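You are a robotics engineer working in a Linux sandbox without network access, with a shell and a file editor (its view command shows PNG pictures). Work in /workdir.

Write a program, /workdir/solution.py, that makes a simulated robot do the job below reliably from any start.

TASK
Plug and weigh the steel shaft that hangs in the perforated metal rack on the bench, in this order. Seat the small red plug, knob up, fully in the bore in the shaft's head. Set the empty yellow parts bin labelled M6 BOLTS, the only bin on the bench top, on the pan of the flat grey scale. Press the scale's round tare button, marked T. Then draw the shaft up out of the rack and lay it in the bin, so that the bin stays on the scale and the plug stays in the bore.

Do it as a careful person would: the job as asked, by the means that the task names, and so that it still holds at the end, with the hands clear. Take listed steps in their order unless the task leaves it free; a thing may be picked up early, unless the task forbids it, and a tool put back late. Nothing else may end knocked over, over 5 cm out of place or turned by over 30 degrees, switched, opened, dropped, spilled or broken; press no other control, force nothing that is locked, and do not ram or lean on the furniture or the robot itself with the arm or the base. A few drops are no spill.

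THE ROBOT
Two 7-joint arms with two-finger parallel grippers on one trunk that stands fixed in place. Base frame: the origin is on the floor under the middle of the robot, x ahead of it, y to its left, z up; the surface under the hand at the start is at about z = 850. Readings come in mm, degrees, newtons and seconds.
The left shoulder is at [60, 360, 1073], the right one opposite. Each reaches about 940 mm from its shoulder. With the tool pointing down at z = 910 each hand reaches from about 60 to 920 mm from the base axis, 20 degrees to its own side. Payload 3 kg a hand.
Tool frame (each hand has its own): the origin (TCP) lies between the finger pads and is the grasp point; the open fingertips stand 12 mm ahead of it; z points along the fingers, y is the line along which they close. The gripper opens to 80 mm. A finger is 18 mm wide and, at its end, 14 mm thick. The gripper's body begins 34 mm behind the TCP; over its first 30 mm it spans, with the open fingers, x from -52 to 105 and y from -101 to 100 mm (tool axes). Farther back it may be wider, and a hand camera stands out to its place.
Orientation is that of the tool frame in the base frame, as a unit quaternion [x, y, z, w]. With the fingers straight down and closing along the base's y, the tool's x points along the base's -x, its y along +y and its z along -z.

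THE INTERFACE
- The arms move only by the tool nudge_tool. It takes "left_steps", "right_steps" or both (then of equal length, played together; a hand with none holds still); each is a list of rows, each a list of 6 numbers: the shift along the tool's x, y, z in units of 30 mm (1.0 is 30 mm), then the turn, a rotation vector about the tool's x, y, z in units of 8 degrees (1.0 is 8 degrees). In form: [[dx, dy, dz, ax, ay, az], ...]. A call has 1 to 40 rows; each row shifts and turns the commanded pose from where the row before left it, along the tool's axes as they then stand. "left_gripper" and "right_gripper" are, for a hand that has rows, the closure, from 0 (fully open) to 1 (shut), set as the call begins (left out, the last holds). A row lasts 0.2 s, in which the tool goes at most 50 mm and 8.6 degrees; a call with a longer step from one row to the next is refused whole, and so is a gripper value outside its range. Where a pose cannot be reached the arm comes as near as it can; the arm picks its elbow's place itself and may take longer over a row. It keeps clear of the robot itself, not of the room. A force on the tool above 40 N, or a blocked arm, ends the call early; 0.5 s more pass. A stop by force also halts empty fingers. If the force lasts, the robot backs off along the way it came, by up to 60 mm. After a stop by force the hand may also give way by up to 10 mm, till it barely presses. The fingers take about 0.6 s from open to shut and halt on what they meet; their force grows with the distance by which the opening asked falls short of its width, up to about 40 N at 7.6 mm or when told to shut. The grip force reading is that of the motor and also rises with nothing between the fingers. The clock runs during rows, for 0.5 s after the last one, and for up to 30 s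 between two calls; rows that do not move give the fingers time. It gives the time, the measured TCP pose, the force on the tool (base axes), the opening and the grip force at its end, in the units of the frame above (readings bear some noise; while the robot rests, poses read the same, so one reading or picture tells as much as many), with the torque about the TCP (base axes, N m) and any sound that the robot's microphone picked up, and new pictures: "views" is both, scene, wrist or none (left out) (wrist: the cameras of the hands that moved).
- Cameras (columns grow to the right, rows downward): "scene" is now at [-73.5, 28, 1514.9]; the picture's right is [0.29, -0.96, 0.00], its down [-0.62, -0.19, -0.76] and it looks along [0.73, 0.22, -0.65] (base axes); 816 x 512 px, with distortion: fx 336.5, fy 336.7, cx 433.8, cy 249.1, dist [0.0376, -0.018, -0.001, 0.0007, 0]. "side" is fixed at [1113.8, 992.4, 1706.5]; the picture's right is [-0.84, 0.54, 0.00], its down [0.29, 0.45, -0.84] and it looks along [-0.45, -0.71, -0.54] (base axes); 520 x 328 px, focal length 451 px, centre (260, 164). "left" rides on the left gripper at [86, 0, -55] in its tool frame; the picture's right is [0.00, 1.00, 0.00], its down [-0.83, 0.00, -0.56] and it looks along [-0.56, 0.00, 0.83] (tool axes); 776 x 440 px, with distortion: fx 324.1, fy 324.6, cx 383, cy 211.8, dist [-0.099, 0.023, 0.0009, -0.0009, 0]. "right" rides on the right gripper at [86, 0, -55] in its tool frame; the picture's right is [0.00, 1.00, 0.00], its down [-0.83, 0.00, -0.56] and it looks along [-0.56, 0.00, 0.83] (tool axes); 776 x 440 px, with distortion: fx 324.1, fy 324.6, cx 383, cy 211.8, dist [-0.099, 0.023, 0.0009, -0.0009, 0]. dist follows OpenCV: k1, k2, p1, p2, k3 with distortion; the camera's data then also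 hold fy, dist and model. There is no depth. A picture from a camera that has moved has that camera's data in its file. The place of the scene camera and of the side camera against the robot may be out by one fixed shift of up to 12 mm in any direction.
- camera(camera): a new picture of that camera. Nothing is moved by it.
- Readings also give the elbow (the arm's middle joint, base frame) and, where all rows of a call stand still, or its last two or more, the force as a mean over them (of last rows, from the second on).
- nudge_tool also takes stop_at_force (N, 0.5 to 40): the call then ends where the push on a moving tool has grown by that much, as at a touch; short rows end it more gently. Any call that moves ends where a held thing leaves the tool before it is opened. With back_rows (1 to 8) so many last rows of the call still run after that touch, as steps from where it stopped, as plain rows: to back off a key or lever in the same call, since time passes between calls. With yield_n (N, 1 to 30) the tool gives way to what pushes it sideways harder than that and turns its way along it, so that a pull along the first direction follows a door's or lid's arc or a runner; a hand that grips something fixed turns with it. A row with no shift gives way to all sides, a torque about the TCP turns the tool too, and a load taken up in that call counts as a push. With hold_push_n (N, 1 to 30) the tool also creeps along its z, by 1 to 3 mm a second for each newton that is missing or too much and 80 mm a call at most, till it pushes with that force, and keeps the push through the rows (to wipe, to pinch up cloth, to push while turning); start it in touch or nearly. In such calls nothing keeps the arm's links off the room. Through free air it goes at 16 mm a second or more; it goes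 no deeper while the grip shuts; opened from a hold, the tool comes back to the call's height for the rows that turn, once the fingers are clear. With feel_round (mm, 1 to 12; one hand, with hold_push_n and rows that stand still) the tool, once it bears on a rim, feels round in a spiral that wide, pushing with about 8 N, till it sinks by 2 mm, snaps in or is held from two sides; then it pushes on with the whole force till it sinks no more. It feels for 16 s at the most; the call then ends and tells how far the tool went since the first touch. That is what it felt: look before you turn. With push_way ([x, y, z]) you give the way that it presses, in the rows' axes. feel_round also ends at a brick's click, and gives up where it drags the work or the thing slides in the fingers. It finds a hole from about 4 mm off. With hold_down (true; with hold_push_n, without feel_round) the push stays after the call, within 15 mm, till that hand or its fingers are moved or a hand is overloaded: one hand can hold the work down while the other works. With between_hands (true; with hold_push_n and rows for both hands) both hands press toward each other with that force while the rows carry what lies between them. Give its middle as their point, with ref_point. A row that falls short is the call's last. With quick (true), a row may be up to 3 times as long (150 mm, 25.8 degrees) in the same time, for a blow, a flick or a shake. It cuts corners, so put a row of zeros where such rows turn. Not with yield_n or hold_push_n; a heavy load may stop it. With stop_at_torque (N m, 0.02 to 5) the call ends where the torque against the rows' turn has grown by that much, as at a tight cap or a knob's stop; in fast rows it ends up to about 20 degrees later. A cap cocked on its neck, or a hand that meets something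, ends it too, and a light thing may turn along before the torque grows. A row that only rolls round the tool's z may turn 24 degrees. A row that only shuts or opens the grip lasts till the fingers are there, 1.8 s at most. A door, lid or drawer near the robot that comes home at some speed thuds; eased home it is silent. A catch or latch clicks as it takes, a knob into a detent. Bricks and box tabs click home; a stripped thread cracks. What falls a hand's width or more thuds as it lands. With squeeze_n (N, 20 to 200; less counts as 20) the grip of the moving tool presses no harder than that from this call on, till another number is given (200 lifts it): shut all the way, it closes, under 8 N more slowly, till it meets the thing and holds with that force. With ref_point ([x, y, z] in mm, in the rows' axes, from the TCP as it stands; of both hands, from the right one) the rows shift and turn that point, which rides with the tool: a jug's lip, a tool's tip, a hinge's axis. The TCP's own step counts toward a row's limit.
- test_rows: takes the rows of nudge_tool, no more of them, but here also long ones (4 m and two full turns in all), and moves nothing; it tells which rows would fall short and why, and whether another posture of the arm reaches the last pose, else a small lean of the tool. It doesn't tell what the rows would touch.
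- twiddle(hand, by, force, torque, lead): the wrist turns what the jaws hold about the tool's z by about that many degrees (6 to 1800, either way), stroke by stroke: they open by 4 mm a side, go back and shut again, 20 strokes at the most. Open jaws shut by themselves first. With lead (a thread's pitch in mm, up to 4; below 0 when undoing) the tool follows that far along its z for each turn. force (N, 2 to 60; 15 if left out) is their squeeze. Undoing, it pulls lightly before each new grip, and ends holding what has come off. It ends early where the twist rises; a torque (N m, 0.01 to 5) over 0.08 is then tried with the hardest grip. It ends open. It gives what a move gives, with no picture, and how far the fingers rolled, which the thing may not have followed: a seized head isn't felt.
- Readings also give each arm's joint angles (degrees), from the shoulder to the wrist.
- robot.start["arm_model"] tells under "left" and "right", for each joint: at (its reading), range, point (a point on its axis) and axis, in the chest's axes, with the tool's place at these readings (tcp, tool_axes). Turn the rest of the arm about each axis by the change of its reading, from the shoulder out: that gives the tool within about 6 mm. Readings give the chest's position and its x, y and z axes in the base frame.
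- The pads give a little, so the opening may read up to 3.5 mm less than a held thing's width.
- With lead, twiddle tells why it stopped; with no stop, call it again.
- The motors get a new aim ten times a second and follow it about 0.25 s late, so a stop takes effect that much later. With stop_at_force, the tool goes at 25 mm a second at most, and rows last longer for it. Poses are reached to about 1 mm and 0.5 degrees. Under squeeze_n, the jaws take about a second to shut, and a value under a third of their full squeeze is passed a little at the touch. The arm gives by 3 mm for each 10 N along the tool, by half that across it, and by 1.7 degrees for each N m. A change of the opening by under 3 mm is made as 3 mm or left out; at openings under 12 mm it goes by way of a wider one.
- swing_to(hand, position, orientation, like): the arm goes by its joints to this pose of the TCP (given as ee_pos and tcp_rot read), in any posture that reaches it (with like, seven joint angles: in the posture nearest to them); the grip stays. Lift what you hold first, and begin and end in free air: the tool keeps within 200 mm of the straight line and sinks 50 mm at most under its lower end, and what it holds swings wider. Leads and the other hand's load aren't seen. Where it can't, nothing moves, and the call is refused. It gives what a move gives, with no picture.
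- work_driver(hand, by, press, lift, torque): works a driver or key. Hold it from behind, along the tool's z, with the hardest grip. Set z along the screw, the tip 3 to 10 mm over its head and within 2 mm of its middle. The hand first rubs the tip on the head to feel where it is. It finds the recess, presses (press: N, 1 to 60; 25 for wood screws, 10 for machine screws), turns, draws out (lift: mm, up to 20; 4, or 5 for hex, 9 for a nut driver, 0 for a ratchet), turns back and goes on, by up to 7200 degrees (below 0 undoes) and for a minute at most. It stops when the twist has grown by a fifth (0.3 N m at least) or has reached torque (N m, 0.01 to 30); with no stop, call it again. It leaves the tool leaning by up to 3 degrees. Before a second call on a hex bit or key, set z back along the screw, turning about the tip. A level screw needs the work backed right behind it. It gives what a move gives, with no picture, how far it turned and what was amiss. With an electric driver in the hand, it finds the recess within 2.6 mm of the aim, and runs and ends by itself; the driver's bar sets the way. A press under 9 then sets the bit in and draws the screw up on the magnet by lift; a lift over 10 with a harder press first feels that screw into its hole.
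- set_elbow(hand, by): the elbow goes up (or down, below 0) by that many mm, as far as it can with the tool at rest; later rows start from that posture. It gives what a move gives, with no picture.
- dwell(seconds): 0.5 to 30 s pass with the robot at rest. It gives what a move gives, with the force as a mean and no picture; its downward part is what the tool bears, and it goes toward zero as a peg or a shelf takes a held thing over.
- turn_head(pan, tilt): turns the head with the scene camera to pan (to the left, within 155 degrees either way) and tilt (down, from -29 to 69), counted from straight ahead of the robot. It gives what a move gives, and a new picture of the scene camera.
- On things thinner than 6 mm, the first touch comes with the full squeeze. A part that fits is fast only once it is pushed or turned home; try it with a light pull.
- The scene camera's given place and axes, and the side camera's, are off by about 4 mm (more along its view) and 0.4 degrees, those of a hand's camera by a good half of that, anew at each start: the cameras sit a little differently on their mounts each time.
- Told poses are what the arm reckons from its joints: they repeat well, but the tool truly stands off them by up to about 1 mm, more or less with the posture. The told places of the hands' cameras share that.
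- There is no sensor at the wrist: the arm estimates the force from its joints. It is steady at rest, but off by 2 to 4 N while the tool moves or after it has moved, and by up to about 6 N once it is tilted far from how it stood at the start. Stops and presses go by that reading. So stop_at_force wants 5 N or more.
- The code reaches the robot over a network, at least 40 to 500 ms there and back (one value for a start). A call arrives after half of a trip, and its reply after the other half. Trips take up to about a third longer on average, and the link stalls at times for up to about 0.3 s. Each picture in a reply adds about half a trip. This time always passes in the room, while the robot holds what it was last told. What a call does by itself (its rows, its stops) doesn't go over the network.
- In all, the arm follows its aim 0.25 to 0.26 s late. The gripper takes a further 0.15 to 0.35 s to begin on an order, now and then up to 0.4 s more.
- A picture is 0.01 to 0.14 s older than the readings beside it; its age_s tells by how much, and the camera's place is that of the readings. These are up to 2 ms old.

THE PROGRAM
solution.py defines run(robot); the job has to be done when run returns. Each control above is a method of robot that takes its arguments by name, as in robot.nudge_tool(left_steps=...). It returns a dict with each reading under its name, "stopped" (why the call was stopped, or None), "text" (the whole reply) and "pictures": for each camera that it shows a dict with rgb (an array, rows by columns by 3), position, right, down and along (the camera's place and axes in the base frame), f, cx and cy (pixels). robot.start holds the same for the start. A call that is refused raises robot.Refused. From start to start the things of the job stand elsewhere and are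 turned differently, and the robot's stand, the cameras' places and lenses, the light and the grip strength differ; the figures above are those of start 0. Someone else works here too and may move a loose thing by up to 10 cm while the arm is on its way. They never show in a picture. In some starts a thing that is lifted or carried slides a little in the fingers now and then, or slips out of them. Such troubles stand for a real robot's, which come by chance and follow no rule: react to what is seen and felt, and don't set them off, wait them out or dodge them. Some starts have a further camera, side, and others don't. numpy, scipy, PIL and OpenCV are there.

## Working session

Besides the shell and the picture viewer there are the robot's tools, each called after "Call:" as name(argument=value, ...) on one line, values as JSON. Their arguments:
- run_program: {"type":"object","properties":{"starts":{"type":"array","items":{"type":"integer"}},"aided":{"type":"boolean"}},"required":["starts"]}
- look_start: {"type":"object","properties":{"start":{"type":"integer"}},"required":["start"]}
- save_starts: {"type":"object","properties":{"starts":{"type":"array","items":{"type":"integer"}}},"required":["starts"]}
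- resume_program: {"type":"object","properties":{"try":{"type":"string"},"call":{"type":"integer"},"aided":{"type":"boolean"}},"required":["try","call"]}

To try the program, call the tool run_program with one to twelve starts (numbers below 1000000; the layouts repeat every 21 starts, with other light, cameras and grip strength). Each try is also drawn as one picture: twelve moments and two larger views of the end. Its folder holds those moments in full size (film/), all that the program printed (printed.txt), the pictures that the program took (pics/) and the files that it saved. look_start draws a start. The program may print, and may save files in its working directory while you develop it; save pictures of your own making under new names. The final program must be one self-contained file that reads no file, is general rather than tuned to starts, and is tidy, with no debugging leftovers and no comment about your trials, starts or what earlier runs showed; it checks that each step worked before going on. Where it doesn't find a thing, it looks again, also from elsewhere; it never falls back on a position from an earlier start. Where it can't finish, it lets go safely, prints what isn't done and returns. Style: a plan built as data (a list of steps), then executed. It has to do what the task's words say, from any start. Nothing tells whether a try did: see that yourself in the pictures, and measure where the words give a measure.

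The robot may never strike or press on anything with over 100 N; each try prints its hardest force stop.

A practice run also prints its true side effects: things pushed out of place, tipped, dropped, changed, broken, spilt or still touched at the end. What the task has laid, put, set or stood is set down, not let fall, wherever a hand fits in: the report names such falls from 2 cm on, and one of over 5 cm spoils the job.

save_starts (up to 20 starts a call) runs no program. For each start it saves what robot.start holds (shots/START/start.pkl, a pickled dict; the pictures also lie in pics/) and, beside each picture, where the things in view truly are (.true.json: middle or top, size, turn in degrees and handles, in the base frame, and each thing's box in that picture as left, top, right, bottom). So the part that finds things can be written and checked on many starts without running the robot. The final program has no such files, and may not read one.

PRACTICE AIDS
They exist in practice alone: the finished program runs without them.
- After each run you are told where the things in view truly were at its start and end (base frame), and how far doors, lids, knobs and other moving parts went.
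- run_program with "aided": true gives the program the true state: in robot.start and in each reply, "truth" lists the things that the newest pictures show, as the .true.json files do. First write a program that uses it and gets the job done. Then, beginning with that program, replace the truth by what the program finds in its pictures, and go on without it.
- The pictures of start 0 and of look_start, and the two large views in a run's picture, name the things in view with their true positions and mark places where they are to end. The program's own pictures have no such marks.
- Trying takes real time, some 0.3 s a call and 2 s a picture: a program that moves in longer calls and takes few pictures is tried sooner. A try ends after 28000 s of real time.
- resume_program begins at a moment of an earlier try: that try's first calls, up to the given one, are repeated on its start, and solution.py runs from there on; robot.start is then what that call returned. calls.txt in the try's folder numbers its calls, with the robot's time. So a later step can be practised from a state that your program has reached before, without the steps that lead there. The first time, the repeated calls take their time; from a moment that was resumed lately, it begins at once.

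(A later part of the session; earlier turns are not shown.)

Call:
run_program(starts=[3070,3071,3072,3073,3074,3075,3076,3077,3078,3079,3080,3081])

```text
start 3070: the program ran to its end; ended at 322 s after 152 calls; force stops 0; side effects: none; picture: runs/063_start3070/film.png
truly, at the start (base frame, mm): red bore plug middle [766.0, -382.0, 867.0], turned -24.0 degrees; shaft bore at A4 top [900.0, 182.0, 999.0], turned -90.0 degrees; yellow parts bin middle [663.0, 310.0, 893.0], turned 5.0 degrees; kitchen scale pan top [723.0, -30.0, 868.0], turned -90.0 degrees; kitchen scale tare button middle [619.0, -85.0, 869.0], slid to -0.0 (shut 0.0, open 2.0); steel shaft middle [900.0, 182.0, 948.0], turned -16.0 degrees
truly, at the end (base frame, mm): red bore plug middle [728.0, 58.0, 899.0], turned 168.0 degrees; shaft bore at A4 top [727.0, 18.0, 895.0], turned -1.0 degrees; yellow parts bin middle [727.0, -29.0, 911.0], turned 179.0 degrees; kitchen scale pan top [723.0, -30.0, 868.0], turned -90.0 degrees; kitchen scale tare button middle [619.0, -85.0, 869.0], slid to -0.0 (shut 0.0, open 2.0); steel shaft middle [726.0, -33.0, 890.0], turned 26.0 degrees
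truly, parts that move: kitchen scale tare button slides from 0 (shut) to 2 (open) mm: -0 at the start, -0 to 1.6 on the way, -0 at the end; clamp wedge bolt slides from 0 (shut) to 72 (open) mm: 0 at the start, 0 to 0 on the way, 0 at the end; right bench drawer slides from 0 (shut) to 340 (open) mm: 0 at the start, 0 to 0 on the way, 0 at the end; left bench drawer slides from 0 (shut) to 340 (open) mm: 0 at the start, 0 to 0 on the way, 0 at the end; leak tester start button slides from 0 (shut) to 4 (open) mm: -0 at the start, -0 to -0 on the way, -0 at the end; leak tester power switch turns from 0 (shut) to 90 (open) degrees: 0 at the start, 0 to 0 on the way, 0 at the end
set the bin on the scale: the fingers have no good hold of the bin
Done.

start 3071: the program ran to its end; ended at 238 s after 137 calls; force stops 0; side effects: none; picture: runs/063_start3071/film.png
truly, at the start (base frame, mm): red bore plug middle [418.0, -255.0, 867.0], turned -40.0 degrees; shaft bore at A4 top [600.0, 82.0, 999.0], turned -90.0 degrees; yellow parts bin middle [418.0, 252.0, 893.0], turned -150.0 degrees; kitchen scale pan top [423.0, -130.0, 868.0], turned -90.0 degrees; kitchen scale tare button middle [319.0, -185.0, 869.0], slid to -0.0 (shut 0.0, open 2.0); steel shaft middle [600.0, 82.0, 948.0], turned -16.0 degrees; kitchen scale middle [405.0, -130.0, 859.0], turned -90.0 degrees; clamp wedge bolt middle [770.0, 440.0, 1138.0], slid to 0.0 (shut 0.0, open 72.0)
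truly, at the end (base frame, mm): red bore plug middle [427.0, -40.0, 899.0], turned -1.0 degrees; shaft bore at A4 top [427.0, -81.0, 895.0], turned 1.0 degrees; yellow parts bin middle [421.0, -135.0, 911.0], turned 178.0 degrees; kitchen scale pan top [423.0, -130.0, 868.0], turned -90.0 degrees; kitchen scale tare button middle [319.0, -185.0, 869.0], slid to -0.0 (shut 0.0, open 2.0); steel shaft middle [427.0, -132.0, 890.0], turned 27.0 degrees
truly, parts that move: kitchen scale tare button slides from 0 (shut) to 2 (open) mm: -0 at the start, -0 to 1.6 on the way, -0 at the end; clamp wedge bolt slides from 0 (shut) to 72 (open) mm: 0 at the start, 0 to 0 on the way, 0 at the end; right bench drawer slides from 0 (shut) to 340 (open) mm: 0 at the start, 0 to 0 on the way, 0 at the end; leak tester start button slides from 0 (shut) to 4 (open) mm: -0 at the start, -0 to -0 on the way, -0 at the end; left bench drawer slides from 0 (shut) to 340 (open) mm: 0 at the start, 0 to 0 on the way, 0 at the end
seat the plug in the shaft's bore: the fingers have no good hold of the plug
Done.

start 3072: the program ran to its end; ended at 194 s after 102 calls; force stops 0; side effects: none; picture: runs/063_start3072/film.png
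truly, at the start (base frame, mm): red bore plug middle [561.0, -355.0, 867.0], turned -44.0 degrees; shaft bore at A4 top [800.0, 182.0, 999.0], turned -90.0 degrees; yellow parts bin middle [575.0, 433.0, 893.0], turned 103.0 degrees; kitchen scale pan top [623.0, -30.0, 868.0], turned -90.0 degrees; kitchen scale tare button middle [519.0, -85.0, 869.0], slid to -0.0 (shut 0.0, open 2.0); steel shaft middle [800.0, 182.0, 948.0], turned -16.0 degrees
truly, at the end (base frame, mm): red bore plug middle [640.0, 50.0, 900.0], turned 4.0 degrees; shaft bore at A4 top [638.0, 9.0, 895.0], turned -5.0 degrees; yellow parts bin middle [631.0, -34.0, 911.0], turned 180.0 degrees; kitchen scale pan top [623.0, -30.0, 868.0], turned -90.0 degrees; kitchen scale tare button middle [519.0, -85.0, 869.0], slid to -0.0 (shut 0.0, open 2.0); steel shaft middle [636.0, -41.0, 889.0], turned 7.0 degrees
truly, parts that move: kitchen scale tare button slides from 0 (shut) to 2 (open) mm: -0 at the start, -0 to 1.7 on the way, -0 at the end; clamp wedge bolt slides from 0 (shut) to 72 (open) mm: 0 at the start, 0 to 0 on the way, 0 at the end; right bench drawer slides from 0 (shut) to 340 (open) mm: 0 at the start, 0 to 0 on the way, 0 at the end; leak tester start button slides from 0 (shut) to 4 (open) mm: -0 at the start, -0 to -0 on the way, -0 at the end; leak tester power switch turns from 0 (shut) to 90 (open) degrees: 0 at the start, 0 to 0 on the way, 0 at the end; left bench drawer slides from 0 (shut) to 340 (open) mm: 0 at the start, 0 to 0 on the way, 0 at the end
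Done.

start 3073: the program ran to its end; ended at 291 s after 146 calls; force stops 0; side effects: none; picture: runs/063_start3073/film.png
truly, at the start (base frame, mm): red bore plug middle [768.0, -379.0, 867.0], turned 122.0 degrees; shaft bore at A4 top [900.0, 182.0, 999.0], turned -90.0 degrees; yellow parts bin middle [716.0, 215.0, 893.0], turned -19.0 degrees; kitchen scale pan top [723.0, -30.0, 868.0], turned -90.0 degrees; kitchen scale tare button middle [619.0, -85.0, 869.0], slid to -0.0 (shut 0.0, open 2.0); steel shaft middle [900.0, 182.0, 948.0], turned -16.0 degrees
truly, at the end (base frame, mm): red bore plug middle [726.0, 54.0, 899.0], turned -177.0 degrees; shaft bore at A4 top [726.0, 13.0, 895.0], turned 0.0 degrees; yellow parts bin middle [730.0, -35.0, 911.0], turned 179.0 degrees; kitchen scale pan top [723.0, -30.0, 868.0], turned -90.0 degrees; kitchen scale tare button middle [619.0, -85.0, 869.0], slid to -0.0 (shut 0.0, open 2.0); steel shaft middle [726.0, -38.0, 890.0], turned 26.0 degrees
truly, parts that move: kitchen scale tare button slides from 0 (shut) to 2 (open) mm: -0 at the start, -0 to 1.6 on the way, -0 at the end; clamp wedge bolt slides from 0 (shut) to 72 (open) mm: 0 at the start, 0 to 0 on the way, 0 at the end; right bench drawer slides from 0 (shut) to 340 (open) mm: 0 at the start, 0 to 0 on the way, 0 at the end; left bench drawer slides from 0 (shut) to 340 (open) mm: 0 at the start, 0 to 0 on the way, 0 at the end; leak tester start button slides from 0 (shut) to 4 (open) mm: -0 at the start, -0 to -0 on the way, -0 at the end
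Done.

start 3074: the program ran to its end; ended at 228 s after 106 calls; force stops 0; side effects: none; picture: runs/063_start3074/film.png
truly, at the start (base frame, mm): red bore plug middle [506.0, -214.0, 867.0], turned -104.0 degrees; shaft bore at A4 top [800.0, 282.0, 999.0], turned -90.0 degrees; yellow parts bin middle [609.0, 309.0, 893.0], turned -152.0 degrees; kitchen scale pan top [623.0, 70.0, 868.0], turned -90.0 degrees; kitchen scale tare button middle [519.0, 15.0, 869.0], slid to -0.0 (shut 0.0, open 2.0); steel shaft middle [800.0, 282.0, 948.0], turned -16.0 degrees
truly, at the end (base frame, mm): red bore plug middle [614.0, 160.0, 899.0], turned -2.0 degrees; shaft bore at A4 top [616.0, 119.0, 895.0], turned 1.0 degrees; yellow parts bin middle [622.0, 71.0, 911.0], turned 179.0 degrees; kitchen scale pan top [623.0, 70.0, 868.0], turned -90.0 degrees; kitchen scale tare button middle [519.0, 15.0, 869.0], slid to -0.0 (shut 0.0, open 2.0); steel shaft middle [618.0, 69.0, 889.0], turned 12.0 degrees
truly, parts that move: kitchen scale tare button slides from 0 (shut) to 2 (open) mm: -0 at the start, -0 to 1.6 on the way, -0 at the end; clamp wedge bolt slides from 0 (shut) to 72 (open) mm: 0 at the start, 0 to 0 on the way, 0 at the end; right bench drawer slides from 0 (shut) to 340 (open) mm: 0 at the start, 0 to 0 on the way, 0 at the end
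Done.

start 3075: the program ran to its end; ended at 215 s after 109 calls; force stops 0; side effects: none; picture: runs/063_start3075/film.png
truly, at the start (base frame, mm): red bore plug middle [335.0, -274.0, 867.0], turned 65.0 degrees; shaft bore at A4 top [550.0, 232.0, 999.0], turned -90.0 degrees; yellow parts bin middle [357.0, 329.0, 893.0], turned -163.0 degrees; kitchen scale pan top [373.0, 20.0, 868.0], turned -90.0 degrees; kitchen scale tare button middle [269.0, -35.0, 869.0], slid to -0.0 (shut 0.0, open 2.0); steel shaft middle [550.0, 232.0, 948.0], turned -16.0 degrees; clamp wedge bolt middle [720.0, 590.0, 1138.0], slid to 0.0 (shut 0.0, open 72.0); red sealing clamp middle [791.0, 700.0, 1232.0], turned to 100.0 degrees (shut 0.0, open 100.0); kitchen scale middle [355.0, 20.0, 859.0], turned -90.0 degrees; inspection stamp middle [805.0, -55.0, 887.0], turned -90.0 degrees; black jar lid middle [870.0, -130.0, 934.0], turned -90.0 degrees
truly, at the end (base frame, mm): red bore plug middle [375.0, 108.0, 899.0], turned 177.0 degrees; shaft bore at A4 top [375.0, 67.0, 895.0], turned -3.0 degrees; yellow parts bin middle [379.0, 18.0, 911.0], turned 179.0 degrees; kitchen scale pan top [373.0, 20.0, 868.0], turned -90.0 degrees; kitchen scale tare button middle [269.0, -35.0, 869.0], slid to -0.0 (shut 0.0, open 2.0); steel shaft middle [374.0, 16.0, 889.0], turned 9.0 degrees
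truly, parts that move: kitchen scale tare button slides from 0 (shut) to 2 (open) mm: -0 at the start, -0 to 1.7 on the way, -0 at the end; clamp wedge bolt slides from 0 (shut) to 72 (open) mm: 0 at the start, 0 to 0 on the way, 0 at the end; red sealing clamp turns from 0 (shut) to 100 (open) degrees: 100 at the start, 100 to 100 on the way, 100 at the end; right bench drawer slides from 0 (shut) to 340 (open) mm: 0 at the start, 0 to 0 on the way, 0 at the end; left bench drawer slides from 0 (shut) to 340 (open) mm: 0 at the start, 0 to 0 on the way, 0 at the end
Done.

start 3076: the program ran to its end; ended at 233 s after 123 calls; force stops 0; side effects: none; picture: runs/063_start3076/film.png
truly, at the start (base frame, mm): red bore plug middle [445.0, -156.0, 867.0], turned -141.0 degrees; shaft bore at A4 top [750.0, 232.0, 999.0], turned -90.0 degrees; yellow parts bin middle [572.0, 330.0, 893.0], turned 180.0 degrees; kitchen scale pan top [573.0, 20.0, 868.0], turned -90.0 degrees; kitchen scale tare button middle [469.0, -35.0, 869.0], slid to -0.0 (shut 0.0, open 2.0); steel shaft middle [750.0, 232.0, 948.0], turned -16.0 degrees; clamp wedge bolt middle [920.0, 590.0, 1138.0], slid to 0.0 (shut 0.0, open 72.0); kitchen scale middle [555.0, 20.0, 859.0], turned -90.0 degrees
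truly, at the end (base frame, mm): red bore plug middle [575.0, 112.0, 899.0], turned -9.0 degrees; shaft bore at A4 top [574.0, 72.0, 895.0], turned 0.0 degrees; yellow parts bin middle [577.0, 25.0, 911.0], turned 178.0 degrees; kitchen scale pan top [573.0, 20.0, 868.0], turned -90.0 degrees; kitchen scale tare button middle [469.0, -35.0, 869.0], slid to -0.0 (shut 0.0, open 2.0); steel shaft middle [573.0, 21.0, 890.0], turned 26.0 degrees
truly, parts that move: kitchen scale tare button slides from 0 (shut) to 2 (open) mm: -0 at the start, -0 to 1.7 on the way, -0 at the end; clamp wedge bolt slides from 0 (shut) to 72 (open) mm: 0 at the start, 0 to 0 on the way, 0 at the end; right bench drawer slides from 0 (shut) to 340 (open) mm: 0 at the start, 0 to 0 on the way, 0 at the end; left bench drawer slides from 0 (shut) to 340 (open) mm: 0 at the start, 0 to 0 on the way, 0 at the end
set the bin on the scale: the fingers have no good hold of the bin
Done.

start 3077: the program ran to its end; ended at 194 s after 101 calls; force stops 0; side effects: none; picture: runs/063_start3077/film.png
truly, at the start (base frame, mm): red bore plug middle [641.0, -707.0, 867.0], turned -22.0 degrees; shaft bore at A4 top [750.0, -168.0, 999.0], turned -90.0 degrees; yellow parts bin middle [575.0, 42.0, 893.0], turned -169.0 degrees; kitchen scale pan top [573.0, -380.0, 868.0], turned -90.0 degrees; kitchen scale tare button middle [469.0, -435.0, 869.0], slid to -0.0 (shut 0.0, open 2.0); steel shaft middle [750.0, -168.0, 948.0], turned -16.0 degrees; kitchen scale middle [555.0, -380.0, 859.0], turned -90.0 degrees
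truly, at the end (base frame, mm): red bore plug middle [568.0, -465.0, 899.0], turned -11.0 degrees; shaft bore at A4 top [568.0, -424.0, 895.0], turned -180.0 degrees; yellow parts bin middle [576.0, -379.0, 911.0], turned 3.0 degrees; kitchen scale pan top [573.0, -380.0, 868.0], turned -90.0 degrees; kitchen scale tare button middle [469.0, -435.0, 869.0], slid to -0.0 (shut 0.0, open 2.0); steel shaft middle [568.0, -374.0, 890.0], turned -153.0 degrees
truly, parts that move: kitchen scale tare button slides from 0 (shut) to 2 (open) mm: -0 at the start, -0 to 1.7 on the way, -0 at the end; right bench drawer slides from 0 (shut) to 340 (open) mm: 0 at the start, 0 to 0 on the way, 0 at the end; clamp wedge bolt slides from 0 (shut) to 72 (open) mm: 0 at the start, 0 to 0 on the way, 0 at the end; leak tester start button slides from 0 (shut) to 4 (open) mm: -0 at the start, -0 to -0 on the way, -0 at the end; left bench drawer slides from 0 (shut) to 340 (open) mm: 0 at the start, 0 to 0 on the way, 0 at the end
Done.

start 3078: the program ran to its end; ended at 209 s after 107 calls; force stops 0; side effects: none; picture: runs/063_start3078/film.png
truly, at the start (base frame, mm): red bore plug middle [648.0, -243.0, 867.0], turned 110.0 degrees; shaft bore at A4 top [750.0, 332.0, 999.0], turned -90.0 degrees; yellow parts bin middle [538.0, 532.0, 893.0], turned -47.0 degrees; kitchen scale pan top [573.0, 120.0, 868.0], turned -90.0 degrees; kitchen scale tare button middle [469.0, 65.0, 869.0], slid to -0.0 (shut 0.0, open 2.0); steel shaft middle [750.0, 332.0, 948.0], turned -16.0 degrees; kitchen scale middle [555.0, 120.0, 859.0], turned -90.0 degrees
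truly, at the end (base frame, mm): red bore plug middle [561.0, 34.0, 899.0], turned 10.0 degrees; shaft bore at A4 top [562.0, 75.0, 895.0], turned -174.0 degrees; yellow parts bin middle [579.0, 126.0, 911.0], turned 2.0 degrees; kitchen scale pan top [573.0, 120.0, 868.0], turned -90.0 degrees; kitchen scale tare button middle [469.0, 65.0, 869.0], slid to -0.0 (shut 0.0, open 2.0); steel shaft middle [564.0, 126.0, 889.0], turned -11.0 degrees
truly, parts that move: kitchen scale tare button slides from 0 (shut) to 2 (open) mm: -0 at the start, -0 to 1.6 on the way, -0 at the end; clamp wedge bolt slides from 0 (shut) to 72 (open) mm: 0 at the start, 0 to 0 on the way, 0 at the end; right bench drawer slides from 0 (shut) to 340 (open) mm: 0 at the start, 0 to 0 on the way, 0 at the end; leak tester start button slides from 0 (shut) to 4 (open) mm: -0 at the start, -0 to -0 on the way, -0 at the end; left bench drawer slides from 0 (shut) to 340 (open) mm: 0 at the start, 0 to 0 on the way, 0 at the end; leak tester power switch turns from 0 (shut) to 90 (open) degrees: 0 at the start, 0 to 0 on the way, 0 at the end
Done.

start 3079: the program ran to its end; ended at 200 s after 112 calls; force stops 0; side effects: none; picture: runs/063_start3079/film.png
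truly, at the start (base frame, mm): red bore plug middle [581.0, -452.0, 867.0], turned 100.0 degrees; shaft bore at A4 top [750.0, -68.0, 999.0], turned -90.0 degrees; yellow parts bin middle [565.0, -41.0, 893.0], turned 3.0 degrees; kitchen scale pan top [573.0, -280.0, 868.0], turned -90.0 degrees; kitchen scale tare button middle [469.0, -335.0, 869.0], slid to -0.0 (shut 0.0, open 2.0); steel shaft middle [750.0, -68.0, 948.0], turned -16.0 degrees; kitchen scale middle [555.0, -280.0, 859.0], turned -90.0 degrees
truly, at the end (base frame, mm): red bore plug middle [575.0, -363.0, 899.0], turned 148.0 degrees; shaft bore at A4 top [575.0, -323.0, 895.0], turned -179.0 degrees; yellow parts bin middle [578.0, -275.0, 911.0], turned 3.0 degrees; kitchen scale pan top [573.0, -280.0, 868.0], turned -90.0 degrees; kitchen scale tare button middle [469.0, -335.0, 869.0], slid to -0.0 (shut 0.0, open 2.0); steel shaft middle [575.0, -272.0, 890.0], turned -153.0 degrees
truly, parts that move: kitchen scale tare button slides from 0 (shut) to 2 (open) mm: -0 at the start, -0 to 1.6 on the way, -0 at the end; right bench drawer slides from 0 (shut) to 340 (open) mm: 0 at the start, 0 to 0 on the way, 0 at the end; clamp wedge bolt slides from 0 (shut) to 72 (open) mm: 0 at the start, 0 to 0 on the way, 0 at the end
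Done.

start 3080: the program ran to its end; ended at 194 s after 103 calls; force stops 0; side effects: none; picture: runs/063_start3080/film.png
truly, at the start (base frame, mm): red bore plug middle [575.0, -367.0, 867.0], turned 157.0 degrees; shaft bore at A4 top [750.0, 82.0, 999.0], turned -90.0 degrees; yellow parts bin middle [523.0, 196.0, 893.0], turned 55.0 degrees; kitchen scale pan top [573.0, -130.0, 868.0], turned -90.0 degrees; kitchen scale tare button middle [469.0, -185.0, 869.0], slid to -0.0 (shut 0.0, open 2.0); steel shaft middle [750.0, 82.0, 948.0], turned -16.0 degrees; clamp wedge bolt middle [920.0, 440.0, 1138.0], slid to 0.0 (shut 0.0, open 72.0); kitchen scale middle [555.0, -130.0, 859.0], turned -90.0 degrees
truly, at the end (base frame, mm): red bore plug middle [581.0, -218.0, 899.0], turned 173.0 degrees; shaft bore at A4 top [581.0, -178.0, 895.0], turned 179.0 degrees; yellow parts bin middle [575.0, -127.0, 911.0], turned 1.0 degrees; kitchen scale pan top [573.0, -130.0, 868.0], turned -90.0 degrees; kitchen scale tare button middle [469.0, -185.0, 869.0], slid to -0.0 (shut 0.0, open 2.0); steel shaft middle [580.0, -127.0, 889.0], turned -170.0 degrees
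truly, parts that move: kitchen scale tare button slides from 0 (shut) to 2 (open) mm: -0 at the start, -0 to 1.6 on the way, -0 at the end; clamp wedge bolt slides from 0 (shut) to 72 (open) mm: 0 at the start, 0 to 0 on the way, 0 at the end; right bench drawer slides from 0 (shut) to 340 (open) mm: 0 at the start, 0 to 0 on the way, 0 at the end; left bench drawer slides from 0 (shut) to 340 (open) mm: 0 at the start, 0 to 0 on the way, 0 at the end
Done.

start 3081: the program ran to its end; ended at 182 s after 97 calls; force stops 0; side effects: none; picture: runs/063_start3081/film.png
truly, at the start (base frame, mm): red bore plug middle [378.0, -870.0, 867.0], turned -86.0 degrees; shaft bore at A4 top [550.0, -368.0, 999.0], turned -90.0 degrees; yellow parts bin middle [381.0, -145.0, 893.0], turned -170.0 degrees; kitchen scale pan top [373.0, -580.0, 868.0], turned -90.0 degrees; kitchen scale tare button middle [269.0, -635.0, 869.0], slid to -0.0 (shut 0.0, open 2.0); steel shaft middle [550.0, -368.0, 948.0], turned -16.0 degrees; clamp wedge bolt middle [720.0, -10.0, 1138.0], slid to 0.0 (shut 0.0, open 72.0); red sealing clamp middle [791.0, 100.0, 1232.0], turned to 100.0 degrees (shut 0.0, open 100.0); kitchen scale middle [355.0, -580.0, 859.0], turned -90.0 degrees; leak tester start button middle [510.0, 128.0, 886.0], slid to -0.0 (shut 0.0, open 4.0)
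truly, at the end (base frame, mm): red bore plug middle [373.0, -492.0, 899.0], turned 8.0 degrees; shaft bore at A4 top [374.0, -533.0, 895.0], turned -4.0 degrees; yellow parts bin middle [385.0, -588.0, 911.0], turned -180.0 degrees; kitchen scale pan top [373.0, -580.0, 868.0], turned -90.0 degrees; kitchen scale tare button middle [269.0, -635.0, 869.0], slid to -0.0 (shut 0.0, open 2.0); steel shaft middle [375.0, -583.0, 890.0], turned 5.0 degrees
truly, parts that move: kitchen scale tare button slides from 0 (shut) to 2 (open) mm: -0 at the start, -0 to 1.6 on the way, -0 at the end; clamp wedge bolt slides from 0 (shut) to 72 (open) mm: 0 at the start, 0 to 0 on the way, 0 at the end; red sealing clamp turns from 0 (shut) to 100 (open) degrees: 100 at the start, 100 to 100 on the way, 100 at the end; leak tester start button slides from 0 (shut) to 4 (open) mm: -0 at the start, -0 to -0 on the way, -0 at the end; right bench drawer slides from 0 (shut) to 340 (open) mm: 0 at the start, 0 to 0 on the way, 0 at the end; leak tester power switch turns from 0 (shut) to 90 (open) degrees: 0 at the start, 0 to 0 on the way, 0 at the end; left bench drawer slides from 0 (shut) to 340 (open) mm: 0 at the start, 0 to 0 on the way, 0 at the end
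Done.
```

```bash
cd /workdir && md5sum solution.py && wc -l solution.py && python3 -m py_compile solution.py && echo compiled && grep -nE "open\(|truth|imwrite|pickle|\.save\(|np\.load|imread" solution.py; grep -nE "^(import|from) " solution.py; ls -d */ | head -40
```

```text
0ccc540280e226a1521720ccf0908035  solution.py
1648 solution.py
compiled
5:import itertools
6:import math
7:from collections import namedtuple
8:from contextlib import suppress
9:from functools import partial
11:import cv2
12:import numpy as np
13:from scipy import ndimage
14:from scipy.optimize import least_squares
15:from scipy.spatial.transform import Rotation
__pycache__/
dev/
pics/
runs/
shots/
src/
src_bak1/
src_bak2/
src_bak3/
src_bak4/
src_bak5/
src_bak6/
src_bak7/
src_bak8/
start0/
v/
```

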